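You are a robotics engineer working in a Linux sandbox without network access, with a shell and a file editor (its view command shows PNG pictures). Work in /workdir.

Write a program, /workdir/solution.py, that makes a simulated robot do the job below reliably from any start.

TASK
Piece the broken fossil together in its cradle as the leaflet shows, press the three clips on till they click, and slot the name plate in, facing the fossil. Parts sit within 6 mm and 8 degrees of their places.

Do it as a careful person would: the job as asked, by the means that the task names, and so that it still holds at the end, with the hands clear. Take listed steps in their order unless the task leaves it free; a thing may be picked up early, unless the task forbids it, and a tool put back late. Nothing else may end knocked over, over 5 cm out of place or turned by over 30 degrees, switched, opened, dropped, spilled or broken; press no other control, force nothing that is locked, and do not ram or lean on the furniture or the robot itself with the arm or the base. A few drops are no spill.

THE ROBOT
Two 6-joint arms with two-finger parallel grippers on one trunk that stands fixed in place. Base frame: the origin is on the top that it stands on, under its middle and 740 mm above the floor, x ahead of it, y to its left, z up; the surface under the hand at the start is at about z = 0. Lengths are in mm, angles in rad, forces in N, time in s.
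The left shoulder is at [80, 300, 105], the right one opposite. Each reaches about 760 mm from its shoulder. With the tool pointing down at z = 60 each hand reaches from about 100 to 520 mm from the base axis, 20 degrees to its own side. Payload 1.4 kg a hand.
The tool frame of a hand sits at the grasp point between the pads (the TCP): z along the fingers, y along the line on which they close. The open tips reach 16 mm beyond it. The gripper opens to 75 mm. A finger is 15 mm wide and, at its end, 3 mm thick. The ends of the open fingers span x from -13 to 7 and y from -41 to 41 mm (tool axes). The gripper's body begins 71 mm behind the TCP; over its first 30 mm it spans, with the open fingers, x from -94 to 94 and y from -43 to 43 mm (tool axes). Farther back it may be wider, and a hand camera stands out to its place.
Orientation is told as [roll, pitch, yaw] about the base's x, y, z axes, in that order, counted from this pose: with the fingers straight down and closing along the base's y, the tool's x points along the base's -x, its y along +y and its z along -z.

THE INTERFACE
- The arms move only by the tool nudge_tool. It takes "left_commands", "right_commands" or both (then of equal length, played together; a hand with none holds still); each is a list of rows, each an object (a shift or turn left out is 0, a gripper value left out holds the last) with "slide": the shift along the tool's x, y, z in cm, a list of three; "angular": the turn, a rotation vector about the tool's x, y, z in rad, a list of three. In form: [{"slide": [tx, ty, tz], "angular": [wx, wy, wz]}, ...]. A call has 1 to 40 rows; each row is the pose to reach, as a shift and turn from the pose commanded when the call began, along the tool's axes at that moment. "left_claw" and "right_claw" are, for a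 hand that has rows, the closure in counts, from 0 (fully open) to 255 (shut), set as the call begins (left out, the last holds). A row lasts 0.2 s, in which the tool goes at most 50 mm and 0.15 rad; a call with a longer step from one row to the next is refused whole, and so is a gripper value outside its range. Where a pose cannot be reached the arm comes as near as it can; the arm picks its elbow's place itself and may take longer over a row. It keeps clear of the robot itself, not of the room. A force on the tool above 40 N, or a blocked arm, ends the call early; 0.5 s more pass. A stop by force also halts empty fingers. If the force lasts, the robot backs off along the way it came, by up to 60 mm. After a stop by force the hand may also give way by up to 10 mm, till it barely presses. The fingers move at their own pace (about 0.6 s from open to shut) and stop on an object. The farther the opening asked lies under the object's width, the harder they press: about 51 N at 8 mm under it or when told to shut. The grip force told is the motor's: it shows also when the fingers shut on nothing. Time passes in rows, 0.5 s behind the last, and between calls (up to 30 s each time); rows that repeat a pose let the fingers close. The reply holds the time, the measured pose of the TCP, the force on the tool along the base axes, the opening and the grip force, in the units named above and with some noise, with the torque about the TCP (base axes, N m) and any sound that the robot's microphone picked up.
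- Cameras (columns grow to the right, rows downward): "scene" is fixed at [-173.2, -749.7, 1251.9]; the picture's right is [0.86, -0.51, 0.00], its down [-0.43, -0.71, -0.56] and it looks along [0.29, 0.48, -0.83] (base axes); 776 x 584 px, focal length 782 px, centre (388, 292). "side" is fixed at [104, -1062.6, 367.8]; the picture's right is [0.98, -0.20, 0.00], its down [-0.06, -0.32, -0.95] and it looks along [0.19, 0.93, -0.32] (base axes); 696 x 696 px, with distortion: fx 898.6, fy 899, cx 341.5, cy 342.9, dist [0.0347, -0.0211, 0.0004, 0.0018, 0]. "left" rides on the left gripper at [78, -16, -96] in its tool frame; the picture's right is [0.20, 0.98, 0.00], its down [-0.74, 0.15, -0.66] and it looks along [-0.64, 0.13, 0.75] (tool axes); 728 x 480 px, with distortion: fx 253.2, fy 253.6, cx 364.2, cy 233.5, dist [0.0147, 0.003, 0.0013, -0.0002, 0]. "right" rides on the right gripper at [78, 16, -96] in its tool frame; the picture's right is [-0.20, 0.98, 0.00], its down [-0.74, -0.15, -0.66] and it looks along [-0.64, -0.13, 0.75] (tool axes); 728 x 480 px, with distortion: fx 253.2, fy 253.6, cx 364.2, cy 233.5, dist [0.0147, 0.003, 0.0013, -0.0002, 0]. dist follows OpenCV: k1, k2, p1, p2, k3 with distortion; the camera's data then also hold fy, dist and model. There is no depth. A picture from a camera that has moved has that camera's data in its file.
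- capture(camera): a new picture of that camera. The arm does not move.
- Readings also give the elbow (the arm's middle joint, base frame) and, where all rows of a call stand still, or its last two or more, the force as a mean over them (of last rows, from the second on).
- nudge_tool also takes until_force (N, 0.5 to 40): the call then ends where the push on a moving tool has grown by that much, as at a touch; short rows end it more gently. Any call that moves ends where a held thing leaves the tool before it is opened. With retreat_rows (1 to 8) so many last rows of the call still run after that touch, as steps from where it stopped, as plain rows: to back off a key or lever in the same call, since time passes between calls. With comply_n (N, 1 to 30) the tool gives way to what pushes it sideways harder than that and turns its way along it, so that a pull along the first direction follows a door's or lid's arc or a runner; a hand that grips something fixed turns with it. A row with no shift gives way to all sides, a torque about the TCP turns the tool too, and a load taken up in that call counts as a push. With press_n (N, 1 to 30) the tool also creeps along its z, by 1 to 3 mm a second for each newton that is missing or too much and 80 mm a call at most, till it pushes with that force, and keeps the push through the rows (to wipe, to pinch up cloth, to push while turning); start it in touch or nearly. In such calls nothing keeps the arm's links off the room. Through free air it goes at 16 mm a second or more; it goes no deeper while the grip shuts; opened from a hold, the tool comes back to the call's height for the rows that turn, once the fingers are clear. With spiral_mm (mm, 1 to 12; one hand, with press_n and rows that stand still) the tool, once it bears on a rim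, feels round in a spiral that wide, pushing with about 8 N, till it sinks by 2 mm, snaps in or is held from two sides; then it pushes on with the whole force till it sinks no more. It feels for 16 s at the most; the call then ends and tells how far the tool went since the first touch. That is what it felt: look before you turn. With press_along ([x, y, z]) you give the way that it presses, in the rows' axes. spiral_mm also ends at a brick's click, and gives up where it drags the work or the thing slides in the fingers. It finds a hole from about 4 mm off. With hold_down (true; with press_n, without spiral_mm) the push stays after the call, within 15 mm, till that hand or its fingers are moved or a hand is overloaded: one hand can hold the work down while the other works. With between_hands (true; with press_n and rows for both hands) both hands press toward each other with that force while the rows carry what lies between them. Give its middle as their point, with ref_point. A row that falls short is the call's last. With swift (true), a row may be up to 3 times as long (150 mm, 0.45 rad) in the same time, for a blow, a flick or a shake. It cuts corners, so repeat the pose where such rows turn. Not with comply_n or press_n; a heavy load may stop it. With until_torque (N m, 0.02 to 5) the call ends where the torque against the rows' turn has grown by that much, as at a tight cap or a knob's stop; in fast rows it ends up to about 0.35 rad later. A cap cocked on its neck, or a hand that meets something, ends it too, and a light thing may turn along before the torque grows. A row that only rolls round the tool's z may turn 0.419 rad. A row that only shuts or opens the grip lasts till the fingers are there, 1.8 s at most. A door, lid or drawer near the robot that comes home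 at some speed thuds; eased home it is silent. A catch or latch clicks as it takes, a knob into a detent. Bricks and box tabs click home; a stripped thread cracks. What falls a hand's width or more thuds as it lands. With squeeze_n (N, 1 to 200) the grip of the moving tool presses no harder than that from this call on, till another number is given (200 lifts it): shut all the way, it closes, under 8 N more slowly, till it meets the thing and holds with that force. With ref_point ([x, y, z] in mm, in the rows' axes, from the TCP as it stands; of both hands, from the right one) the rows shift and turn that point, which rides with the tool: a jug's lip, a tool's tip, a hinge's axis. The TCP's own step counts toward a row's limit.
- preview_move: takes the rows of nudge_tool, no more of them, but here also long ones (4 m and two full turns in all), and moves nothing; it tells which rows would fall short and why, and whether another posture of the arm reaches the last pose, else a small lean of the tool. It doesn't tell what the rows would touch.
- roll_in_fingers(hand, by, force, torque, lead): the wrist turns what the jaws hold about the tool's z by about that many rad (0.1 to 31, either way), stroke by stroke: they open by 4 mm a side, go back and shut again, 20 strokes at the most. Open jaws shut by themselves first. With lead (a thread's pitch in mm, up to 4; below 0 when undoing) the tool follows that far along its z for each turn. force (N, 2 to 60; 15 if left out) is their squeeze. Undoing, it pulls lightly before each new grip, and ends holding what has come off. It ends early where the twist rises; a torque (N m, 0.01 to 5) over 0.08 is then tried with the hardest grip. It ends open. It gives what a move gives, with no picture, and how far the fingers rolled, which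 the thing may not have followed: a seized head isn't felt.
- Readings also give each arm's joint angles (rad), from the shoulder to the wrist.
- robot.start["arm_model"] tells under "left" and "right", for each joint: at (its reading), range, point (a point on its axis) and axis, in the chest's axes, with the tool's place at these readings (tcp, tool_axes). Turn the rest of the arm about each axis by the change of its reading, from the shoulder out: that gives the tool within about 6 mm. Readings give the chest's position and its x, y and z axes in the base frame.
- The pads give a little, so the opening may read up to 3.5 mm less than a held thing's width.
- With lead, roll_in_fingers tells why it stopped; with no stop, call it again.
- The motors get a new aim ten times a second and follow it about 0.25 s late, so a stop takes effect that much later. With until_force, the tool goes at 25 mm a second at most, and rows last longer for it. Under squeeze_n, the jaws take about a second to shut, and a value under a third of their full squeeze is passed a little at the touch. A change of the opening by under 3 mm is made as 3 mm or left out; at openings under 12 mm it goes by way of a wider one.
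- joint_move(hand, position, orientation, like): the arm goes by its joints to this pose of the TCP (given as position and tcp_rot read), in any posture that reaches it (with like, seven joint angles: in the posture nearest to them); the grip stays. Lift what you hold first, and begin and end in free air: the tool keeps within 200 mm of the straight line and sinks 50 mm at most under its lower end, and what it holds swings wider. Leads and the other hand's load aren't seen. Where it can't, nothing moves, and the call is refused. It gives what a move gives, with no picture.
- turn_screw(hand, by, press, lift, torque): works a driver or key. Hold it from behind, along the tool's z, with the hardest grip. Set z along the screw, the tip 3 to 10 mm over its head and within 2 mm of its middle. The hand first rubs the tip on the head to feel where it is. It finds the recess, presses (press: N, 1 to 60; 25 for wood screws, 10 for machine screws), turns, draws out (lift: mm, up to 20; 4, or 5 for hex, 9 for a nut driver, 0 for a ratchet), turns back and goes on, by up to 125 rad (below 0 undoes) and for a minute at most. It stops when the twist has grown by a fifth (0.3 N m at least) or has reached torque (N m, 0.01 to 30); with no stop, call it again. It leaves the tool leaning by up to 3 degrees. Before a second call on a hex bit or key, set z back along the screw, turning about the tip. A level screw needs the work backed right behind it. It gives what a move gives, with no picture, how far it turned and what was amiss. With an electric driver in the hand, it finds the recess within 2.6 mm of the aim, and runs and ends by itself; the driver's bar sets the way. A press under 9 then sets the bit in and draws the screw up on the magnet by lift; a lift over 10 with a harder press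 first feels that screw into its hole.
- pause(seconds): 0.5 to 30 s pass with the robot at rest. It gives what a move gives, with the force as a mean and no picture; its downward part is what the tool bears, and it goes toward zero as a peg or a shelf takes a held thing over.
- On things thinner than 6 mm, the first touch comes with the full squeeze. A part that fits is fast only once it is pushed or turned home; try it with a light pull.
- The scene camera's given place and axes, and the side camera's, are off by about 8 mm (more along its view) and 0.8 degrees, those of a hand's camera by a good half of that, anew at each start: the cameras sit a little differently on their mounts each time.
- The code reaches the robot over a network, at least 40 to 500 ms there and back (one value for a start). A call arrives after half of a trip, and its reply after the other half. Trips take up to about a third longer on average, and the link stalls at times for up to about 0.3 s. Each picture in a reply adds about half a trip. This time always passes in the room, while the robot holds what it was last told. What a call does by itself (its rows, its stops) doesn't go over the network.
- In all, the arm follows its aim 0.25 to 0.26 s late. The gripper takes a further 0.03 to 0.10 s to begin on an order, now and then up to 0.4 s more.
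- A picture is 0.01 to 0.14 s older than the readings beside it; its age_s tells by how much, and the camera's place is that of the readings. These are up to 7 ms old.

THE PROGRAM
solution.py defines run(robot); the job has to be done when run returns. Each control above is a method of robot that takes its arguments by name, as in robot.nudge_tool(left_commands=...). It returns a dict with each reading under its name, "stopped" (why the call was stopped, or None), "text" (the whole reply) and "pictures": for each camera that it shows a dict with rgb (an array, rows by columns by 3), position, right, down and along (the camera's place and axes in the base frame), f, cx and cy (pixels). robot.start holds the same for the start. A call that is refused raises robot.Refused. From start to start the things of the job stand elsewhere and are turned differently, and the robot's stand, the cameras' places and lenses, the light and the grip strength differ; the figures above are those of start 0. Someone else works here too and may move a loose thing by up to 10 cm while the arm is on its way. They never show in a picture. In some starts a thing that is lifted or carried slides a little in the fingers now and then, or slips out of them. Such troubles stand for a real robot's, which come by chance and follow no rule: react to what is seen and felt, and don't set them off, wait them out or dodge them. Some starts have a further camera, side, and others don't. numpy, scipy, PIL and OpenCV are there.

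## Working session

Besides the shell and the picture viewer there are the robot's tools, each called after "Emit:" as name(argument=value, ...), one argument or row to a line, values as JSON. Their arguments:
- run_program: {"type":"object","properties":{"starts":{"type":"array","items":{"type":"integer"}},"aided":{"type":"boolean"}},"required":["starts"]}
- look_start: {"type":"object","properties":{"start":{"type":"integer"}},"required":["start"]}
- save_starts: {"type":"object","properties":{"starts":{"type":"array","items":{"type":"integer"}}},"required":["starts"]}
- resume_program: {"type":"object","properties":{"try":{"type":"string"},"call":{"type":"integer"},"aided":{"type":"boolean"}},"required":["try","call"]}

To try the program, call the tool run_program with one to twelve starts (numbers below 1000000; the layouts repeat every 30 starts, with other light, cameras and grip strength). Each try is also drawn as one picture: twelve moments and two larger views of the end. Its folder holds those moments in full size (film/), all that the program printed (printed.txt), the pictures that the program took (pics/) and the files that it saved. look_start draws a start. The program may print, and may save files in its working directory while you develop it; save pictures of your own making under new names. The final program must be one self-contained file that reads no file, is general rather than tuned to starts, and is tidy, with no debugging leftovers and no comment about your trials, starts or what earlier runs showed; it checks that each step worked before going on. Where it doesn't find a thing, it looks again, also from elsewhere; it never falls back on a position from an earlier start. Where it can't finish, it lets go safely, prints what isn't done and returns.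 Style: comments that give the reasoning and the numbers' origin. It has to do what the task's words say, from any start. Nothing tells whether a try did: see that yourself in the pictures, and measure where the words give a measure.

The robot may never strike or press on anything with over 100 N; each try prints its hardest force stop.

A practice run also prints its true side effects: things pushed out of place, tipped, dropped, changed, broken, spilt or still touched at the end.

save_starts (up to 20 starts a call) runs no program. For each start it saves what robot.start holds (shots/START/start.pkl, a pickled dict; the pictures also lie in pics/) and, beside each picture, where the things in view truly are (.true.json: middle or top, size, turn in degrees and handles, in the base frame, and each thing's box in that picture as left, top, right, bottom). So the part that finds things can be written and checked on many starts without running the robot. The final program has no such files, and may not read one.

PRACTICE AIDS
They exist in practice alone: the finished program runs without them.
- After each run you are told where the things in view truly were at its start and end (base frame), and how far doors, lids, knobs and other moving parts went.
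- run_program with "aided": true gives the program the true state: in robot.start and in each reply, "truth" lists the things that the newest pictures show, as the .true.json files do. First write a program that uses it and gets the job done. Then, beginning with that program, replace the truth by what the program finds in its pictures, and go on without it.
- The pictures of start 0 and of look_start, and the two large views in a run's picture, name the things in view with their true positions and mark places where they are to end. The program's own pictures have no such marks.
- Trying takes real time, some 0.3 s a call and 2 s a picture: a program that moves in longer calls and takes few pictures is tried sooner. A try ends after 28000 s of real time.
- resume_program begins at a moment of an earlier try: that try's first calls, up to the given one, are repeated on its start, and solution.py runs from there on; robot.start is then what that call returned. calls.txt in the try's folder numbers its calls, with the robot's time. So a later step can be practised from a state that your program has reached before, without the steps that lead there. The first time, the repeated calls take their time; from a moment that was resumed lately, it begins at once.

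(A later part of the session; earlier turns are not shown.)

```bash
cd /workdir && cat src/e_scene.py src/d_state.py
```

```text
def ramp(v, low, high):
    return np.clip((v - low) / (high - low), 0, 1)


PATTERN_STEP, PATTERN_YAWS = 1.3, np.radians(np.arange(0, 360, 10))


def top_patterns():
    """The pieces' tops as seen from above at each yaw: masks, and patterns of length 1 and mean 0."""
    x, y = np.meshgrid(*[np.arange(-62, 63) / 3 * PATTERN_STEP] * 2)
    masks, patterns = [], []
    for k, yaw in itertools.product(range(9), PATTERN_YAWS):
        u, v = x * math.cos(yaw) + y * math.sin(yaw), y * math.cos(yaw) - x * math.sin(yaw)
        w = half_width(u + PIECE_X[k])
        f = abs(v / w)
        bowed = u + PIECE_X[k] - 0.5 * w * f * f
        arc = np.array(SEPTA)[np.searchsorted(np.add(SEPTA[1:], SEPTA[:-1]) / 2, bowed)]
        white = (abs(bowed - arc) < 0.06 * w) | (f > BORDER) | (f > CENTRE_LINES[1]) & (f < CENTRE_LINES[0])
        on = (f < 1) & (u - v * CUTS[k] > -PIECE_LENGTH[k] / 2) & (u - v * CUTS[k + 1] < PIECE_LENGTH[k] / 2)
        pattern = cv2.GaussianBlur(np.where(f > BEVEL, 0.45, np.where(white, 1, 0.62)), (0, 0), 2.2)[2::3, 2::3]
        on = on[2::3, 2::3]
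        masks.append(on.ravel())
        patterns.append(unit((on * (pattern - pattern[on].mean())).ravel()))
    return np.array(masks, np.float32).T, np.array(patterns, np.float32).T


PATTERN_MASKS, PATTERNS = top_patterns()
SEEN, ABSENT = 0.45, 0.28  # a fit's quality: a thing in view gives 0.5 to 0.9, a bare background under 0.25
TABLE_X, TABLE_Y = (70, 560), (-680, 680)  # where the hands can reach things
CLIP_RESTS = (np.eye(3), ry(np.pi / 2))  # on its legs, on its side
ASLANT = [turn(0.4 * rz(a)[:, 0]) for a in np.arange(6) * np.pi / 3]  # a piece that leans on a board's edge
Sighting = collections.namedtuple("Sighting", "score part middle T S fit view")


class Scene:
    """The things of the job, and how pictures find and follow them."""

    def __init__(self, start):
        kalman = self.kalman = Filter()
        self.arms = [Arm(name, start, kalman) for name in SIDES]
        self.fingers = Thing(kalman, "fingers", "fingers", None)
        self.cradle = Thing(kalman, "cradle", "cradle", CRADLE)
        self.boards = [Thing(kalman, "board", "board", BOARD) for _ in range(2)]
        self.stand = Thing(kalman, "stand", "stand", STAND)
        self.pieces = [Thing(kalman, f"piece {9 - k} from the wide end", "piece", PIECES[k]) for k in range(9)]
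        self.clips = [Thing(kalman, f"clip {k + 1}", "clip", CLIP) for k in range(3)]
        self.plate = Thing(kalman, "name plate", "plate", PLATE)
        self.parts = self.pieces + self.clips + [self.plate]
        self.tints = {arm: [] for arm in self.arms}
        self.update(start)

    def found(self):
        return [t for t in [self.cradle, *self.boards, self.stand, *self.parts]
                if t.T is not None and not (isinstance(t.parent, Thing) and t.parent.T is None)]

    def loose(self, kind):
        """The parts of a kind that are neither home nor in a hand, found or not."""
        return [t for t in self.parts if t.kind == kind and not t.done and not isinstance(t.parent, Arm)]

    def held(self, arm):
        return next((t for t in self.parts if t.parent is arm), None)

    def update(self, reply):
        self.readings = {arm: arm.reading(reply) for arm in self.arms}
        self.recall(self.readings)

    def recall(self, readings):
        for arm in self.arms:
            arm.take(*readings[arm])

    def replay(self, views):
        """Goes through views with the arms as they stood in each."""
        for view in views:
            self.recall(view.readings)
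            yield view
        self.recall(self.readings)

    def floor(self, points):
        """The height of the table, a board, the cradle or a rim under each of the points."""
        flat = np.atleast_2d(points) * [1, 1, 0]
        height = np.zeros(len(flat))
        for thing, top in [(self.cradle, DECK)] + [(board, BOARD_FLOOR) for board in self.boards]:
            if thing.T is not None:
                beyond = (abs(apply(inv(thing.T), flat)) - thing.shape.high)[:, :2].max(1)
                height[beyond < 0] = top + 3
                height[beyond < -5] = top
        return height

    def resting(self, part, T, yaw, sideways):
        """Sets a pose down on what lies under it. Gives the pose and its covariance: on level ground only
        yaw and sideways shift are in doubt, on a rim or the cradle also tilt and height."""
        corners = apply(T, part.shape.corners)
        lowest = corners[:, 2].min()
        feet = corners[corners[:, 2] < lowest + 12]
        heights = self.floor(np.vstack([feet + (x, y, 0) for x in (-3, 3) for y in (-3, 3)]))
        level = np.ptp(heights) == 0 and heights[0] < DECK and abs(T[2, :3]).max() > 0.999
        S = spread((0.004, 0.004, yaw), (sideways, sideways, 0.25)) if level else spread(max(yaw, 0.1), max(sideways, 4))
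        turned = adjoint(pose(T[:3, :3].T))
        return shift(0, 0, (heights.min() + np.median(heights)) / 2 - lowest) @ T, turned @ S @ turned.T

    # Following things whose poses are roughly known

    def in_camera(self, view, thing):
        """A thing's expected pose in the camera's frame, its covariance, and its change with the state."""
        (C, by_camera), (T, by_thing) = view.arm.camera(), thing.placed()
        T = inv(C) @ T
        J = by_thing - adjoint(inv(T)) @ by_camera
        # A thing may look a pixel too large or too small, and so too near or too far. A held one looks
        # the same in each picture, so its errors do not average out.
        ray = inv(T)[:3, 3] - thing.shape.centre
        pixels = 3 if thing.parent is view.arm and thing is not self.fingers else 1
        ray = np.r_[0, 0, 0, ray] * pixels * np.linalg.norm(ray) / (view.focal[0] * thing.shape.radius)
        return T, J @ self.kalman.P @ J.T + spread(0.001, 0.12) + np.outer(ray, ray), J

    def hands(self, view):
        C = inv(view.arm.camera()[0])
        return [(hand_shape(round(arm.opening), arm.side), C @ arm.where()) for arm in self.arms]

    def around(self, view, but):
        """Everything but one thing, placed in the camera's frame."""
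        C = inv(view.arm.camera()[0])
        placed = [(t.shape, C @ t.where()) for t in self.found() if t is not but]
        return placed if but is self.fingers else placed + self.hands(view)

    def fit(self, view, thing, moved=0):
        T, S, _ = self.in_camera(view, thing)
        return Fit(view, thing.shape, T, S + moved, self.around(view, thing))

    def accept(self, view, thing, fit):
        """The Kalman update. The fit has already weighed the picture against the expectation."""
        for _ in range(3):
            T, S, J = self.in_camera(view, thing)
            gain = np.linalg.solve(S, J @ self.kalman.P).T
            x = change(T, fit.T)
            self.kalman.correct(gain @ x)
            if np.linalg.norm(x[:3]) < 0.02 and np.linalg.norm(x[3:]) < 8:
                break
        P = self.kalman.P - gain @ (S - np.linalg.inv(np.linalg.inv(S) + fit.H)) @ gain.T
        self.kalman.P = (P + P.T) / 2

    def follow(self, view, thing, moved=None):
        """Measures a thing in a view. True if it is there, False if it should show but does not, else None.
        `moved` is the covariance of a push or slip; it is believed only if the picture then fits clearly better."""
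        fit = self.fit(view, thing)
        span = thing.shape.radius * view.focal[0] / np.linalg.norm(apply(fit.T, thing.shape.centre))
        if fit.length < min(max(80, 2 * span), 400):
            return None
        if moved is not None:
            other = self.fit(view, thing, moved)
            if other.quality > max(SEEN, fit.quality + 0.07) and other.length > 0.7 * fit.length:
                thing.loosen(moved)
                fit = other
        if fit.quality < SEEN:
            return False if fit.quality < ABSENT else None
        self.accept(view, thing, fit)
        return True

    def see_fingers(self, view):
        """The fingers' outline tells how the camera sits on its mount."""
        self.fingers.shape = finger_shape(view.arm.opening)
        self.fingers.put(np.eye(4), spread(0.003, 0.2), view.arm)
        self.follow(view, self.fingers)
        self.fingers.lose()

    def calibrate(self, views, thing):
        """Follows a thing through the views, the nearest first, so that each fit helps the next."""
        distances = {view: np.linalg.norm(thing.middle() - view.arm.camera()[0][:3, 3]) for view in self.replay(views)}
        for view in self.replay(sorted((v for v in views if distances[v] < 260 + thing.shape.radius), key=distances.get)):
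            self.follow(view, thing)

    # Finding things

    def bare(self, view, known):
        """The pixels that show neither the hands nor the known things."""
        C = inv(view.arm.camera()[0])
        return ~(view.paint(self.hands(view), 8) | view.paint([(t.shape, C @ t.where()) for t in known], 3))

    def hues(self, view):
        """Pictures of log(red / green) and log(green / blue), less the table's own, which takes out the cast."""
        return -np.diff(np.log(view.image + 4)) - np.median(self.tints[view.arm], 0).astype(np.float32)

    def note_tint(self, view):
        """Nothing large in view is less yellow than the table."""
        hues = -np.diff(np.log(view.image[:200:4, ::4] + 4))[self.bare(view, [])[:200:4, ::4]]
        self.tints[view.arm].append(np.median(hues[hues.sum(1) <= np.percentile(hues.sum(1), 35)], 0))

    def from_above(self, view, picture, z, xs, ys):
        return view.flatten(picture.astype(np.float32), inv(view.arm.camera()[0]) @ shift(0, 0, z), xs, ys)

    def find_large(self, views, thing, z, features, template, yaws):
        """Slides a top view of the cradle or a board over the pictures, and fits the best matches."""
        step, matches, tries = 6, [], []
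        xs, ys = np.arange(-130, 760, step), np.arange(-800, 800, step)
        x, y = np.meshgrid(*[np.arange(-32, 33) * step] * 2)
        templates = [template(x * math.cos(a) + y * math.sin(a), y * math.cos(a) - x * math.sin(a)).astype(np.float32)
                     for a in yaws]
        thing.T = None
        others = [t for t in self.found() if t.parent is None and t not in self.parts]
        for view in self.replay(views):
            eye = view.arm.camera()[0][:3, 3]
            near = ys[abs(ys - eye[1]) < 480]
            seen = self.from_above(view, features(self.hues(view)) * self.bare(view, others)[..., None], z, xs, near)
            seen[(xs < TABLE_X[0]) | (xs > TABLE_X[1]) | (np.hypot(xs - eye[0], near[:, None] - eye[1]) > 380)] = 0
            if (seen[..., 0] > 0.5).sum() > 50:
                scores = np.array([cv2.matchTemplate(seen, t, cv2.TM_CCORR) for t in templates])
                k, row, column = np.unravel_index(scores.argmax(), scores.shape)
                matches.append((scores.max(), view, pose(rz(yaws[k]), (xs[column + 32], near[row + 32], 0))))
        guesses = {view: T for _, view, T in sorted(matches, key=lambda m: -m[0])[:3]
                   if all(np.linalg.norm(T[:3, 3] - other.T[:3, 3]) > 130 for other in others)}
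        S = spread((0.001, 0.001, 0.06), (12, 12, 0.2))
        for view in self.replay(guesses):
            # The cradle's colours lie nearly the same when it is turned end for end about its trough.
            for T in [guesses[view]] + [guesses[view] @ pose(rz(np.pi), (0, 2 * TROUGH_Y, 0))] * (thing is self.cradle):
                thing.put(T, S)
                tries.append((self.fit(view, thing), view, T))
        thing.lose()
        tries = [t for t in tries if t[0].quality > SEEN and t[0].length > 600]
        if tries:
            fit, view, T = max(tries, key=lambda t: t[0].quality * t[0].length ** 0.15)
            thing.put(T, S)
            for _ in self.replay([view]):
                self.accept(view, thing, fit)
            self.calibrate([v for v in views if v is not view], thing)

    def find_cradle(self, views):
        def features(hues):
            felt = ramp(hues[..., 0], 0.5, 0.7) * ramp(hues[..., 1], 0.3, 0.15)
            return 2 * np.dstack([ramp(hues.sum(2), 0.45, 0.65) * (1 - felt), felt]) - [1, 0.3]

        def template(x, y):
            body = (abs(x) < 157) & (abs(y) < 65)
            trough = (abs(x) < TROUGH_END) & (abs(y - TROUGH_Y) < half_width(x))
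            felt = trough & (x < min([TROUGH_END] + [p.T[0, 3] - 16 for p in self.pieces if p.done]))
            return np.dstack([1.5 * (body & ~trough) - 0.5 * ((abs(x) < 177) & (abs(y) < 85)), 3.0 * felt - 0.5 * body])

        self.find_large(views, self.cradle, DECK, features, template, np.radians(np.arange(0, 360, 7.5)))

    def find_board(self, views, board):
        def features(hues):
            return np.dstack([2 * ramp(hues.sum(2), 0.06, 0.14) * ramp(hues[..., 0], 0.6, 0.5) - 1] * 2)

        def template(x, y):
            beyond = np.maximum(abs(x) - BOARD_HALF[0], abs(y) - BOARD_HALF[1])
            return np.dstack([1.5 * (beyond < 0) - 0.5 * (beyond < 25)] * 2)

        self.find_large(views, board, BOARD_FLOOR, features, template, np.radians(np.arange(0, 180, 6)))

    def find_plate(self, views):
        """The stand sits in a corner of one board, with the print toward the board's middle."""
        tries, S = [], spread((0.04, 0.005, 0.02), (1, 1, 0.5))
        for view in self.replay(views):
            for board, half_turn in itertools.product([b for b in self.boards if b.T is not None], (0, np.pi)):
                place = pose(rz(half_turn)) @ shift(*STAND_AT)
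                self.plate.put(place, S, board)
                eye = apply(inv(self.plate.where()), view.arm.camera()[0][:3, 3])
                if eye[1] < -25 and np.linalg.norm(eye) < 380:
                    tries.append((self.fit(view, self.plate), board, place))
        self.plate.lose()
        tries = [t for t in tries if t[0].quality > SEEN + 0.05 and t[0].length > 130]
        if tries:
            _, board, place = max(tries, key=lambda t: t[0].quality * t[0].length ** 0.3)
            self.stand.put(place, spread(0.002, 0.2), board)
            self.plate.put(place, S, board)
            self.calibrate(views, self.plate)

    def colour_map(self, view, kind, known):
        """From 1 where a pixel has the colour of that kind of part to -1 where it has not; 0 where it is hidden."""
        hues = self.hues(view)
        if kind == "clip":  # yellower than wood; glare may be anything
            match = np.maximum(ramp(hues[..., 1] - hues[..., 0], 0.14, 0.28), 0.5 * ramp(view.image[..., 1], 215, 235))
            match = cv2.morphologyEx(match, cv2.MORPH_CLOSE, np.ones((5, 5)))
        else:  # darker than the ground about it, once the white lines are rubbed out
            light = view.image.max(2)
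            small = cv2.resize(light, None, fx=0.125, fy=0.125, interpolation=cv2.INTER_AREA)
            ground = cv2.blur(cv2.morphologyEx(small, cv2.MORPH_CLOSE, np.ones((15, 15))), (5, 5))
            dark = cv2.erode(light, np.ones((5, 5))) / (1 + cv2.resize(ground, light.shape[::-1]))
            match = ramp(dark, 0.68, 0.52) * ramp(hues[..., 0], 0.35, 0.2)
        return (2 * match - 1) * self.bare(view, known)

    def blobs(self, view, colours):
        """The places where a colour map is densest, at half the height of a part on what lies there."""
        eye, z = view.arm.camera()[0][:3, 3], 20.0
        xs = np.arange(*TABLE_X, 2.0)
        ys = np.arange(max(TABLE_Y[0], eye[1] - 330), min(TABLE_Y[1], eye[1] + 330), 2.0)
        density = cv2.GaussianBlur(np.maximum(self.from_above(view, colours, z, xs, ys), 0), (0, 0), 5.5)
        rows, columns = np.nonzero((density == cv2.dilate(density, np.ones((19, 19)))) & (density > 0.3))
        rays = [r for r in np.c_[xs[columns], ys[rows], np.full(len(rows), z)] - eye if np.linalg.norm(r) < -1.8 * r[2]]
        return [eye + r * (self.floor(eye + r)[0] + 11 - eye[2]) / r[2] for r in rays]

    def try_pose(self, view, part, T, S):
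        """Fits a part at a guessed pose, and leaves what is known of it as it was."""
        C, J = view.arm.camera()
        T = inv(C) @ T
        J = adjoint(inv(T)) @ J
        return Fit(view, part.shape, T, S + J @ self.kalman.P @ J.T, self.around(view, part))

    def read_top(self, view, place, tilt):
        """Which piece's top shows near a place? Gives (likeness, piece, pose) for each."""
        C, plane = view.arm.camera()[0], pose(tilt, place) @ shift(0, 0, 9)
        steps = np.arange(-32, 33) * PATTERN_STEP
        grey = cv2.GaussianBlur(view.image.mean(2), (0, 0), 0.6 * view.focal[0] / np.linalg.norm(place - C[:3, 3]))
        top = np.sqrt(view.flatten(grey, inv(C) @ plane, steps, steps))
        patches = np.lib.stride_tricks.sliding_window_view(top - top.mean(), (41, 41)).reshape(625, -1)
        variance = (patches * patches) @ PATTERN_MASKS - (patches @ PATTERN_MASKS) ** 2 / PATTERN_MASKS.sum(0)
        likeness = ((patches @ PATTERNS) / np.sqrt(np.maximum(variance, 1))).reshape(25, 25, 9, -1)
        guesses = []
        for k, piece in enumerate(self.pieces):
            row, column, yaw = np.unravel_index(likeness[:, :, k].argmax(), likeness[:, :, k].shape)
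            T = plane @ pose(rz(PATTERN_YAWS[yaw]), (steps[column + 20], steps[row + 20], -20))
            guesses.append((likeness[:, :, k].max(), piece, T))
        return guesses

    def match_silhouette(self, view, colours, place, part, rest):
        """The pose in a way of resting whose silhouette covers a colour map best: (score, part, pose)."""
        eye, step, best = view.arm.camera()[0][:3, 3], 1.5, []
        seen = self.from_above(view, colours, place[2], *(place[k] + np.arange(-72, 73) * step for k in (0, 1)))
        for yaw in np.radians(np.arange(0, 360, 8)):
            R = rz(yaw) @ rest
            T = pose(R, place - np.r_[(R @ part.shape.centre)[:2], 11 + (part.shape.corners @ R[2]).min()])
            silhouette = np.zeros((85, 85), np.uint8)
            for hull in part.shape.hulls:
                rays = apply(T, hull) - eye
                flat = (eye + rays * (place[2] - eye[2]) / rays[:, 2:] - place)[:, :2] / step + 42
                cv2.fillConvexPoly(silhouette, cv2.convexHull((flat * 8).astype(np.int32)), 1, shift=3)
            template = (1.4 * silhouette - 0.4 * cv2.dilate(silhouette, np.ones((7, 7), np.uint8))).astype(np.float32)
            _, score, _, (column, row) = cv2.minMaxLoc(cv2.matchTemplate(seen, template, cv2.TM_CCORR))
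            best.append((score / abs(template).sum(), part, shift((column - 30) * step, (row - 30) * step, 0) @ T))
        return max(best, key=lambda g: g[0])

    def sightings(self, view, kind, known, thorough=False, near=None):
        """The loose parts of a kind that a view may show besides the known things."""
        colours, seen, loose = self.colour_map(view, kind, known), [], self.loose(kind)
        for place in self.blobs(view, colours):
            if near is not None and np.linalg.norm(place - near) > loose[0].shape.radius:
                continue
            if kind == "clip":
                guesses = [self.match_silhouette(view, colours, place, loose[0], rest) for rest in CLIP_RESTS]
            else:
                guesses = [g for tilt in [np.eye(3)] + ASLANT * thorough for g in self.read_top(view, place, tilt)
                           if g[1] in loose]
                guesses = sorted(guesses, key=lambda g: -g[0])[:8 if thorough else 4]
                guesses = [g for g in guesses if g[0] > guesses[0][0] - 0.17]
            for likeness, part, T in guesses:
                if likeness > 0.28:
                    T, S = self.resting(part, T, 0.08, 2.5)
                    fit = self.try_pose(view, part, T, S)
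                    if fit.quality > SEEN and fit.length > 110:
                        middle = apply(view.arm.camera()[0] @ fit.T, part.shape.centre)
                        seen.append(Sighting(likeness + 2 * fit.quality - 1.2, part, middle, T, S, fit, view))
        return seen

    def search(self, views, kind, thorough=False):
        """Looks for the parts of a kind that are not found. All sightings of a spot vote on which part is there."""
        loose, spots = self.loose(kind), []
        missing = [t for t in loose if t.T is None]
        if not missing:
            return
        known = [t for t in self.found() if t not in [self.cradle, *self.boards]]
        for view in self.replay(views):
            for new in self.sightings(view, kind, known, thorough):
                spot = next((s for s in spots if np.linalg.norm(s[0].middle - new.middle) < 20), None)
                spots.append([new]) if spot is None else spot.append(new)
        votes = np.zeros((len(spots), len(loose)))
        for (i, spot), (j, part) in itertools.product(enumerate(spots), enumerate(loose)):
            votes[i, j] = np.linalg.norm([max(s.score, 0) for s in spot if s.part.shape is part.shape])
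        # A spot that looks clearly more like a piece known elsewhere is left alone.
        votes *= (votes > 0.25) & (votes > 0.7 * votes.max(1, initial=0)[:, None]) & [t in missing for t in loose]
        for i, j in sorted(zip(*linear_sum_assignment(-votes)), key=lambda pair: -votes[pair]):
            part = loose[j]
            if votes[i, j] > 0:
                best = max((s for s in spots[i] if s.part.shape is part.shape), key=lambda s: s.score)
                if all(clearance(part.shape, best.T, t.shape, t.where(), 1) > -4 for t in loose if t.T is not None):
                    part.put(best.T, best.S)
                    for view in self.replay([best.view]):
                        self.accept(view, part, best.fit)
                    self.calibrate([v for v in views if v is not best.view], part)

    def confirm(self, view, part):
        """Does a close view show this very part where it is expected? No other guess may fit better."""
        fit = self.fit(view, part, spread(0.02, 1))
        if fit.quality < SEEN:
            return False
        if part.kind != "plate":
            others = [t for t in self.found() if t not in [part, self.cradle, *self.boards]]
            T, part.T = part.T, None
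            rivals = self.sightings(view, part.kind, others, near=apply(view.arm.camera()[0] @ fit.T, part.shape.centre))
            part.T = T
            corners = apply(fit.T, part.shape.corners)[:, None]
            for rival in rivals:
                apart = np.linalg.norm(corners - apply(rival.fit.T, rival.part.shape.corners), axis=2).min(1).max()
                if rival.fit.quality > fit.quality + 0.05 and (rival.part.shape is not part.shape or apart > 5):
                    return False
        part.loosen(spread(0.02, 1))
        self.accept(view, part, fit)
        return True


# ---------------------------------------------------------------------------- what is known

class Filter:
    """One Kalman filter over the errors of both arms and the poses of all things."""

    def __init__(self):
        self.P, self.members = np.zeros((0, 0)), []

    def add(self, member, deviations):
        n = len(self.P)
        self.P = np.pad(self.P, (0, len(deviations)))
        self.P[n:, n:] = np.diag(np.square(deviations))
        self.members.append(member)
        return slice(n, len(self.P))

    def reset(self, slot, S):
        self.P[slot, :] = self.P[:, slot] = 0
        self.P[slot, slot] = S

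    def correct(self, x):
        for member in self.members:
            member.correct(x[member.slot])


class Arm:
    """An arm's readings, and the errors that part them from the truth: six each for the joints' zeros,
    their sag (rad per N m), the foot's pose, a rest that changes with the posture, and the camera's mount."""

    # The means are the sag that this kind of arm shows under its own weight; the deviations
    # add up to the few millimetres and 2 to 6 degrees that the arms are specified with.
    MEAN = np.r_[0, 0, 0.024, 0, 0, 0, 0, 0.001, -0.002, 0.011, 0.016, 0.017, 0, -0.018, np.zeros(16)]
    DEVIATION = np.r_[0.045, 0.015, 0.018, 0.055, 0.045, 0.045, 1e-4, 0.002, 0.003, 0.006, 0.01, 0.02,
                      0.007, 0.007, 0.02, 3, 3, 3, [0.003] * 3, [0.8] * 3, [0.005] * 3, 2.6, 2.6, 5]

    def __init__(self, name, start, kalman):
        self.name, self.side, self.kalman = name, SIDES[name], kalman
        self.errors, self.slot = self.MEAN.copy(), kalman.add(self, self.DEVIATION)
        tool, self.opening = self.reading(start)
        self.mount = inv(tool) @ camera_pose(start["pictures"][name])
        self.joints = self.command = joint_angles(self.side, tool)

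    def reading(self, reply):
        roll, pitch, yaw = reply[self.name + "_tcp_rot"]
        return pose(rz(yaw) @ ry(pitch) @ rx(roll) @ DOWN, reply[self.name + "_position"]), reply[self.name + "_width"]

    def take(self, tool, opening):
        """What is known of a posture's own error fades over about a radian of joint travel, and a little
        with any move or touch."""
        joints = joint_angles(self.side, tool)
        travel = np.linalg.norm(joints - self.joints)
        kept = math.exp(-2 * travel ** 2 - travel / 3 - min(3 * travel, 0.03))
        rest, P = slice(self.slot.start + 18, self.slot.start + 24), self.kalman.P
        self.errors[18:24] *= kept
        P[rest, :] *= kept
        P[:, rest] *= kept
        P[rest, rest] += (1 - kept ** 2) * np.diag(self.DEVIATION[18:24] ** 2)
        self.joints, self.opening = joints, opening

    def correct(self, x):
        self.errors += x

    def placed(self):
        """The tool's true pose, and how it changes with the filter's state."""
        e, torques = self.errors, weight_torques(*linkage(self.side, self.joints))
        T, points, axes = linkage(self.side, self.joints + e[:6] + e[6:12] * torques)
        by_joint = jacobian(T, points, axes)
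        T = delta(e[12:18]) @ T @ delta(e[18:24])
        J = np.zeros((6, len(self.kalman.P)))
        J[:, self.slot] = np.hstack([by_joint, by_joint * torques, adjoint(inv(T)), np.eye(6), np.zeros((6, 6))])
        return T, J

    def where(self):
        return self.tool_at(self.joints)

    def on_tool(self):
        """The camera's pose in the tool's frame."""
        return self.mount @ delta(self.errors[24:])

    def camera(self):
        T, J = self.placed()
        J = adjoint(inv(self.on_tool())) @ J
        J[:, self.slot.stop - 6:self.slot.stop] += np.eye(6)
        return T @ self.on_tool(), J

    def solve(self, T, margin):
        """The joint readings at which the tool truly has the pose T; None unless `margin` within their ranges."""
        e = self.errors
        true = joint_angles(self.side, inv(delta(e[12:18])) @ T @ inv(delta(e[18:24])))
        a = true - e[:6]
        if spare_travel(a) < margin - 0.06:
            return None
        for _ in range(2):
            a = true - e[:6] - e[6:12] * weight_torques(*linkage(self.side, a))
        return a if spare_travel(a) >= margin else None

    def tool_at(self, a):
        """The tool's true pose at the joint readings a."""
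        e = self.errors
        true = a + e[:6] + e[6:12] * weight_torques(*linkage(self.side, a))
        return delta(e[12:18]) @ linkage(self.side, true)[0] @ delta(e[18:24])


class Thing:
    """Its pose T is None while it is not found, and counts from its parent: an arm that holds it,
    a thing that it sits in, or None for the table."""

    def __init__(self, kalman, name, kind, shape):
        self.kalman, self.name, self.kind, self.shape = kalman, name, kind, shape
        self.slot = kalman.add(self, np.ones(6))
        self.T = self.parent = self.grip = self.last_seen = None
        self.done = False

    def put(self, T, S, parent=None):
        self.T, self.parent = T, parent
        self.kalman.reset(self.slot, S)

    def lose(self):
        if self.T is not None and self.shape is not None:
            self.last_seen = self.middle()
        self.put(None, np.eye(6))
        self.done = False

    def loosen(self, S):
        self.kalman.P[self.slot, self.slot] += S

    def correct(self, x):
        if self.T is not None and x.any():
            self.T = self.T @ delta(x)

    def placed(self):
        if self.parent is None:
            T, J = self.T, np.zeros((6, len(self.kalman.P)))
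        else:
            T, J = self.parent.placed()
            T, J = T @ self.T, adjoint(inv(self.T)) @ J
        J[:, self.slot] += np.eye(6)
        return T, J

    def where(self):
        return self.T if self.parent is None else self.parent.where() @ self.T

    def middle(self):
        return apply(self.where(), self.shape.centre)

    def hand_to(self, parent):
        """Lets it ride with another parent from now on, keeping what is known of its pose."""
        T, J = self.placed()
        if parent is not None:
            base, by_parent = parent.placed()
            T = inv(base) @ T
            J = J - adjoint(inv(T)) @ by_parent
        P = self.kalman.P
        P[self.slot, :] = J @ P
        P[:, self.slot] = P @ J.T
        self.T, self.parent = T, parent
```

```bash
cd /workdir && cat src/a_geometry.py src/b_shapes.py
```

```text
"""Mounts the broken fossil in its cradle: nine pieces, three clips and the name plate.

The trough, the studs and the slot leave about 1 mm of play, while the arms' readings are off by
several degrees. So the hand cameras do the measuring: models of the things are fitted to the edges
in their pictures, and one Kalman filter keeps the things' poses together with each arm's errors.
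A small planner chooses arm and grip. Where one grip cannot bring a part home, the part is set down
and taken anew, or passed to the other hand.

Lengths are in mm and angles in rad. Poses are 4x4 matrices; a small change of a pose is a 6-vector
(turn, shift) in that pose's own axes.
"""
import collections
import functools
import itertools
import math

import cv2
import numpy as np
from scipy.linalg import block_diag
from scipy.optimize import linear_sum_assignment

# ------------------------------------------------------------------------------------- geometry

DOWN = np.diag([-1.0, 1.0, -1.0])  # the tool's axes at roll = pitch = yaw = 0
UP = np.array([0.0, 0.0, 1.0])


def rx(a):
    c, s = math.cos(a), math.sin(a)
    return np.array([[1, 0, 0], [0, c, -s], [0, s, c]])


def ry(a):
    c, s = math.cos(a), math.sin(a)
    return np.array([[c, 0, s], [0, 1, 0], [-s, 0, c]])


def rz(a):
    c, s = math.cos(a), math.sin(a)
    return np.array([[c, -s, 0], [s, c, 0], [0, 0, 1]])


def pose(R=None, t=(0, 0, 0)):
    T = np.eye(4)
    if R is not None:
        T[:3, :3] = R
    T[:3, 3] = t
    return T


def shift(x, y, z):
    return pose(None, (x, y, z))


def inv(T):
    return pose(T[:3, :3].T, -T[:3, :3].T @ T[:3, 3])


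def apply(T, points):
    return np.asarray(points, float) @ T[:3, :3].T + T[:3, 3]


def turn(v):
    return cv2.Rodrigues(np.array(v, float))[0]


def turn_vector(R):
    return cv2.Rodrigues(np.ascontiguousarray(R))[0].ravel()


def delta(x):
    return pose(turn(x[:3]), x[3:6])


def change(A, B):
    """The 6-vector x for which A @ delta(x) = B."""
    D = inv(A) @ B
    return np.concatenate([turn_vector(D[:3, :3]), D[:3, 3]])


def adjoint(T):
    """Carries a small change from the axes of T into those of its parent."""
    x, y, z = T[:3, 3]
    A = np.zeros((6, 6))
    A[:3, :3] = A[3:, 3:] = T[:3, :3]
    A[3:, :3] = np.array([[0, -z, y], [z, 0, -x], [-y, x, 0]]) @ T[:3, :3]
    return A


def unit(v):
    return v / (np.linalg.norm(v, axis=-1, keepdims=True) + 1e-12)


def spread(turns, shifts):
    """A pose's covariance from its standard deviations (one number or three of each kind)."""
    return np.diag(np.concatenate([np.ones(3) * turns, np.ones(3) * shifts]) ** 2)


# ----------------------------------------------------------------------------------- kinematics

# Link sizes and joint ranges are those of robot.start["arm_model"], with the joints counted so that
# all are 0 with the upper arm upright, the forearm level and the fingers down. The elbow's range is
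# cut short of its full stretch.
SIDES = {"left": 1, "right": -1}
UPPER_ARM, FOREARM, WRIST = 264.0, np.array([245.0, 0.0, 60.0]), 74.0
WRIST_TO_TCP = np.array([44.0, 0.0, 166.3])
LOWEST = np.array([-2.58, -1.535, -0.95, -3.106, -1.535, -2.059])
HIGHEST = np.array([2.58, 2.059, 1.483, -0.035, 1.535, 2.059])


def spare_travel(a):
    return np.minimum(a - LOWEST, HIGHEST - a).min()


def arm_foot(side):
    return np.array([60.0, 300.0 * side, 105.0])


def linkage(side, a):
    """The tool's pose, and a point on each joint's axis and that axis, at the joint angles a."""
    foot, R = arm_foot(side), rz(a[0])
    across = R[:, 1]
    shoulder = foot + 20 * R[:, 0]
    elbow = shoulder + UPPER_ARM * (R @ ry(a[1]))[:, 2]
    wrist = elbow + R @ ry(a[1] + a[2]) @ FOREARM
    R = R @ ry(a[1] + a[2] + a[3])
    knuckle = wrist - WRIST * R[:, 2]
    S = R @ rx(a[4]) @ rz(a[5]) @ DOWN
    return (pose(S, knuckle + S @ WRIST_TO_TCP), np.array([foot, shoulder, elbow, wrist, knuckle, knuckle]),
            np.array([UP, across, across, across, R[:, 0], -S[:, 2]]))


def jacobian(T, points, axes):
    """How the tool's pose changes with each joint."""
    return np.hstack([axes @ T[:3, :3], np.cross(axes, T[:3, 3] - points) @ T[:3, :3]]).T


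def joint_angles(side, T):
    """The joint angles for a tool pose, elbow up, whatever their ranges. Too far a pose stretches the elbow."""
    w = T[:3, 3] - T[:3, :3] @ WRIST_TO_TCP - arm_foot(side)
    base = math.atan2(w[1], w[0])
    M = rz(-base) @ T[:3, :3] @ DOWN
    pitch = math.atan2(M[0, 2], M[2, 2])
    x, z = math.hypot(w[0], w[1]) - 20 + WRIST * math.sin(pitch), w[2] + WRIST * math.cos(pitch)
    d = math.hypot(x, z)
    c = (UPPER_ARM ** 2 + d * d - FOREARM @ FOREARM) / (2 * UPPER_ARM * d)
    shoulder = math.atan2(x, z) - math.acos(max(-1, min(1, c)))
    fore = (math.atan2(UPPER_ARM * math.cos(shoulder) - z, x - UPPER_ARM * math.sin(shoulder))
            + math.atan2(FOREARM[2], FOREARM[0]))
    return np.array([base, shoulder, fore - shoulder, pitch - fore, math.asin(max(-1, min(1, -M[1, 2]))),
                     math.atan2(M[1, 0], M[1, 1])])


# Rough masses (kg) of upper arm, forearm, wrist, knuckle and hand, and which of them each joint bears.
BORNE = np.array([1.4, 1.0, 0.45, 0.35, 0.8]) * np.triu(np.ones((6, 5)), -1)


def weight_torques(T, points, axes):
    """The torque (N m) that the arm's own weight puts on each joint."""
    centres = np.vstack([(points[1:4] + points[2:5]) / 2, points[4], apply(T, [-35, 0, -105])])
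    lever = BORNE @ centres - BORNE.sum(1)[:, None] * points
    return 9.81e-3 * (lever[:, 0] * axes[:, 1] - lever[:, 1] * axes[:, 0])


# --------------------------------------------------------------------------------------- shapes

# Colours as the hand cameras see them in plain light; only their ratios are used.
TABLE, LINEN, RIM, WOOD = (140, 138, 128), (190, 168, 125), (175, 125, 80), (165, 110, 65)
FELT, BRASS, STEEL = (125, 45, 48), (200, 150, 45), (48, 44, 42)
STONE, GREY, WHITE = (40, 37, 34), (78, 76, 80), (195, 190, 182)


def solid(bottom, top, colour, shade=0.55, smooth=False, faces=None):
    """A convex solid between two polygons. Faces 0 and 1 are these, and the sides follow. Upright
    faces are darker by `shade`; the sides of a smooth solid show as edges only in its outline."""
    n = len(bottom)
    corners = np.array(list(bottom) + list(top), float)
    rings = [list(range(n)), list(range(n, 2 * n))] + [[i, (i + 1) % n, n + (i + 1) % n, n + i] for i in range(n)]
    middles = np.array([corners[r].mean(0) for r in rings])
    normals = unit(np.array([np.cross(corners[r] - m, np.roll(corners[r], -1, 0) - m).sum(0)
                             for r, m in zip(rings, middles)]))
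    normals *= np.sign((normals * (middles - corners.mean(0))).sum(1))[:, None]
    colours = np.outer(shade + (1 - shade) * np.clip(normals[:, 2], 0, 1), colour)
    for face, own in (faces or {}).items():
        colours[face] = own
    edges = []  # two corners, two faces, smooth or not
    for i in range(n):
        j = (i + 1) % n
        edges += [(i, j, 0, 2 + i, 0), (n + i, n + j, 1, 2 + i, 0), (i, n + i, 2 + i, 2 + (i - 1) % n, smooth)]
    return corners, normals, (normals * middles).sum(1), colours, np.array(edges, int)


def slab(outline, z0, z1, colour, **looks):
    return solid([(x, y, z0) for x, y in outline], [(x, y, z1) for x, y in outline], colour, **looks)


def box(x0, x1, y0, y1, z0, z1, colour, **looks):
    return slab([(x0, y0), (x1, y0), (x1, y1), (x0, y1)], z0, z1, colour, **looks)


def rod(x, y, radius, z0, z1, colour, sides=12, **looks):
    a = np.arange(sides) * 2 * np.pi / sides
    return slab(np.c_[x + radius * np.cos(a), y + radius * np.sin(a)], z0, z1, colour, smooth=True, **looks)


def frame(x, y, inner, outer, z0, z1, colour):
    """Four walls round (x, y), from the inner half sizes to the outer ones."""
    walls = []
    for s in (1, -1):
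        walls.append(box(x - inner[0], x + inner[0], y + s * inner[1], y + s * outer[1], z0, z1, colour))
        walls.append(box(x + s * inner[0], x + s * outer[0], y - outer[1], y + outer[1], z0, z1, colour))
    return walls


class Shape:
    """A union of convex solids, with points every `step` mm along its edges."""

    def __init__(self, solids, step):
        self.hulls = [s[0] for s in solids]
        self.corners, self.normals, self.levels, self.colours = (np.concatenate([s[k] for s in solids])
                                                                 for k in range(4))
        counts = [len(s[1]) for s in solids]
        self.first = np.cumsum([0] + counts[:-1])
        self.owner = np.repeat(np.arange(len(solids)), counts)
        firsts = np.cumsum([0] + [len(h) for h in self.hulls])
        edges = np.concatenate([s[4] + [c, c, f, f, 0] for s, c, f in zip(solids, firsts, self.first)])
        start = self.corners[edges[:, 0]]
        along = self.corners[edges[:, 1]] - start
        parts = np.maximum(1, (np.linalg.norm(along, axis=1) / step).astype(int))
        e = np.repeat(np.arange(len(edges)), parts)
        self.points = start[e] + along[e] * np.concatenate([(np.arange(n) + 0.5) / n for n in parts])[:, None]
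        self.steps = (along / parts[:, None])[e]
        self.faces, self.smooth = edges[e, 2:4], edges[e, 4] > 0
        self.skin = np.vstack([self.corners, self.points[::max(1, round(3 / step))]])
        self.low, self.high = self.corners.min(0), self.corners.max(0)
        self.centre, self.radius = (self.low + self.high) / 2, np.linalg.norm(self.high - self.low) / 2

    def cast(self, eye, rays):
        """Where rays from the eye first meet the shape (in ray lengths, inf if not), and on which face."""
        depth, face = np.full(len(rays), np.inf), np.zeros(len(rays), int)
        with np.errstate(divide="ignore", invalid="ignore"):
            a, b = (self.low - eye) / rays, (self.high - eye) / rays
            near = np.minimum(a, b).max(1) <= np.maximum(a, b).min(1)
            if near.any():
                slope = (rays[near] @ self.normals.T).astype(np.float32)
                t = (self.levels - self.normals @ eye).astype(np.float32) / slope
                enter = np.where(slope < 0, t, np.float32(0))
                first = np.maximum.reduceat(enter, self.first, 1)
                last = np.minimum.reduceat(np.where(slope >= 0, t, np.float32(1e6)), self.first, 1)
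                first = np.where((first < last) & (first > 0), first, np.inf)
                depth[near] = first.min(1)
                face[near] = np.where(self.owner == first.argmin(1)[:, None], enter, -1).argmax(1)
        return depth, face

    def distance(self, points, limit):
        """How near the points come to the shape (below 0 if inside), told up to `limit`."""
        points = points[((points > self.low - limit) & (points < self.high + limit)).all(1)]
        if not len(points):
            return limit
        return min(limit, np.maximum.reduceat(points @ self.normals.T - self.levels, self.first, 1).min())


def clearance(a, Ta, b, Tb, limit):
    """The gap between two placed shapes, told up to `limit`."""
    D = inv(Tb) @ Ta
    if np.linalg.norm(apply(D, a.centre) - b.centre) > a.radius + b.radius + limit:
        return limit
    return min(b.distance(apply(D, a.skin), limit), a.distance(apply(inv(D), b.skin), limit))


# All sizes below were measured on the things themselves with the hand cameras.
# The cradle's frame: origin on the table under its middle, x toward the wide end, y toward the slot.
DECK, TROUGH_Y, TROUGH_END, TROUGH_DEPTH = 26.0, -8.0, 140.5, 5.0
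STUDS_X, STUD_Y, STUD_HEIGHT = (93.0, 0.0, -93.0), 38.0, 6.0
SLOT_Y, SLOT_DEPTH = 55.0, 9.0
BOARD_HALF, BOARD_FLOOR = (109.8, 129.8), 9.0
STAND_AT = (50.0, 95.0, BOARD_FLOOR)  # the plate's stand on its board
TAPER = 13 / 280


def half_width(x):
    """The fossil's half width at x along the trough."""
    return 17.76 + TAPER * x


# The pieces, from the narrow end: where each one's middle belongs, its length along the centre line,
# and the slopes dx/dy of the ten cuts.
PIECE_X = (-123.7, -93.5, -62.6, -32.0, -1.3, 30.6, 62.3, 93.5, 123.8)
PIECE_LENGTH = (32.1, 27.4, 33.6, 26.6, 34.0, 28.9, 33.7, 27.9, 31.9)
CUTS = (0.0, 0.411, -0.300, 0.120, 0.420, -0.200, 0.246, -0.319, 0.095, 0.0)
# Across the top, in half widths: the black bevel begins, the white border begins, the centre lines.
BEVEL, BORDER, CENTRE_LINES = 0.851, 0.758, (0.134, 0.048)
# Where the white arcs cross the centre line.
SEPTA = (-139.7, -131, -121.7, -112.5, -102.7, -93, -82.7, -71.7, -60.7, -50, -38.7, -26, -13, -0.7, 13.5, 27.7,
         42, 56.7, 72, 88.7, 105.2, 122, 139.7)


def piece_shape(k):
    """Origin under the middle, x toward the wide end. The sides are upright for the first 14 mm."""
    half = [(1, 0), (1, 14)] + [(f, 20.85 - 2.02 * f * f) for f in (BEVEL, BORDER, *CENTRE_LINES)]
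    ends = []
    for x, slope in ((-PIECE_LENGTH[k] / 2, CUTS[k]), (PIECE_LENGTH[k] / 2, CUTS[k + 1])):
        section = [(f * half_width(PIECE_X[k] + x) / (1 - f * TAPER * slope), z)
                   for f, z in half + [(-f, z) for f, z in half[::-1]]]
        ends.append([(x + y * slope, y, z) for y, z in section])
    return Shape([solid(*ends, STONE, shade=1, faces=dict(zip(range(4, 11), itertools.cycle((WHITE, GREY)))))], 1.5)


def cradle_shape():
    def level(x, y, z):
        return [(-x, -y, z), (x, -y, z), (x, y, z), (-x, y, z)]

    end, y, top = TROUGH_END, TROUGH_Y, DECK + 4.9
    narrow, wide, rim = 12.34, 24.92, 4.6  # the trough's inner half widths, and its rim's width
    felt = [(0.6 - end, y - narrow + 1), (end - 0.6, y - wide + 1), (end - 0.6, y + wide - 1),
            (0.6 - end, y + narrow - 1)]
    solids = [box(-157, 157, -65.2, 65.2, 0, DECK - 0.8, WOOD, shade=0.8),
              solid(level(157, 65.2, DECK - 0.8), level(156.2, 64.4, DECK), WOOD, shade=0.8),
              slab(felt, DECK, DECK + 0.3, FELT),
              box(-end - 7.5, -end, y - narrow - rim, y + narrow + rim, DECK, top, WOOD),
              box(end, end + 7.5, y - wide - rim, y + wide + rim, DECK, top, WOOD)]
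    for s in (1, -1):
        solids.append(slab([(-end, y + s * narrow), (end, y + s * wide), (end, y + s * (wide + rim)),
                            (-end, y + s * (narrow + rim))], DECK, top, WOOD))
        solids += [rod(x, y + s * STUD_Y, 2.4, DECK, DECK + STUD_HEIGHT, (130, 80, 20), sides=8, shade=0.9,
                       faces={1: (220, 180, 80)}) for x in STUDS_X]
    return Shape(solids + frame(0, SLOT_Y, (35.7, 3.2), (40.5, 7.1), DECK, DECK + SLOT_DEPTH, WOOD), 3.5)


@functools.lru_cache(None)
def hand_shape(opening, side):
    """Fingers, their base plates, the rails, the motor, the camera and the wrist, in the tool's frame."""
    def section(s, z, x0, x1, y0, y1):
        return [(x, s * (opening / 2 + y), z) for x, y in ((x1, y0), (x1, y1), (x0, y1), (x0, y0))]

    solids = []
    for s in (1, -1):
        cuts = [section(s, 16, -6, 6.5, 0, 3), section(s, -12, -30, 6.5, 0.6, 7.6), section(s, -52, -62, 6.5, 3, 25)]
        solids += [solid(a, b, STEEL) for a, b in zip(cuts, cuts[1:])]
        solids.append(solid(section(s, -52, -92, 6.5, 3, 27), section(s, -68, -92, 6.5, 3, 27), STEEL))
    y = -16 * side
    return Shape(solids + [box(-94, 6, -43, 43, -101, -68, STEEL), box(-80, -8, -36, 36, -200, -101, STEEL),
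                           box(-8, 80, y - 10, y + 10, -130, -116, STEEL),
                           solid([(94, y - 21, -83), (94, y + 21, -83), (63, y + 21, -111), (63, y - 21, -111)],
                                 [(109, y - 21, -101), (109, y + 21, -101), (78, y + 21, -129), (78, y - 21, -129)],
                                 STEEL)], 7)


def finger_shape(opening):
    """The fingers as their own camera sees them."""
    solids = []
    for s in (1, -1):
        cuts = [[(x, s * (opening / 2 + y), z) for x, y in ((x1, y0), (x1, y1), (x0, y1), (x0, y0))]
                for z, x0, x1, y0, y1 in ((14.8, -5.4, 6.4, -0.1, 2.7), (-12.3, -29.7, 6.4, 0.7, 7.6),
                                          (-46.3, -55, 5.7, 2.9, 22.6))]
        solids += [solid(a, b, STEEL, shade=1) for a, b in zip(cuts, cuts[1:])]
    return Shape(solids, 1.5)


CRADLE = cradle_shape()
PIECES = [piece_shape(k) for k in range(9)]
BOARD = Shape([box(-BOARD_HALF[0], BOARD_HALF[0], -BOARD_HALF[1], BOARD_HALF[1], 0, BOARD_FLOOR, RIM, faces={1: LINEN})]
              + frame(0, 0, np.subtract(BOARD_HALF, 5), BOARD_HALF, BOARD_FLOOR, 11.9, RIM), 5)
STAND = Shape(frame(0, 0, (35.9, 2.7), (40.4, 7), 0, 8.7, (120, 80, 50)), 2)
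# The clip's origin lies between the ends of its legs, with y along the bar.
CLIP = Shape([box(-5.05, 5.05, -43, 43, 23.8, 31.8, BRASS, shade=0.7)]
             + [rod(0, y, 5.2, 0, 23.8, BRASS, shade=0.7) for y in (STUD_Y, -STUD_Y)], 1.5)
# The plate's origin lies under its middle, with x along it; the print faces -y.
PLATE = Shape([box(-34.7, 34.7, -1.9, 1.9, 0, 45.8, (55, 52, 50), faces={2: (200, 195, 180)})], 1.5)
```

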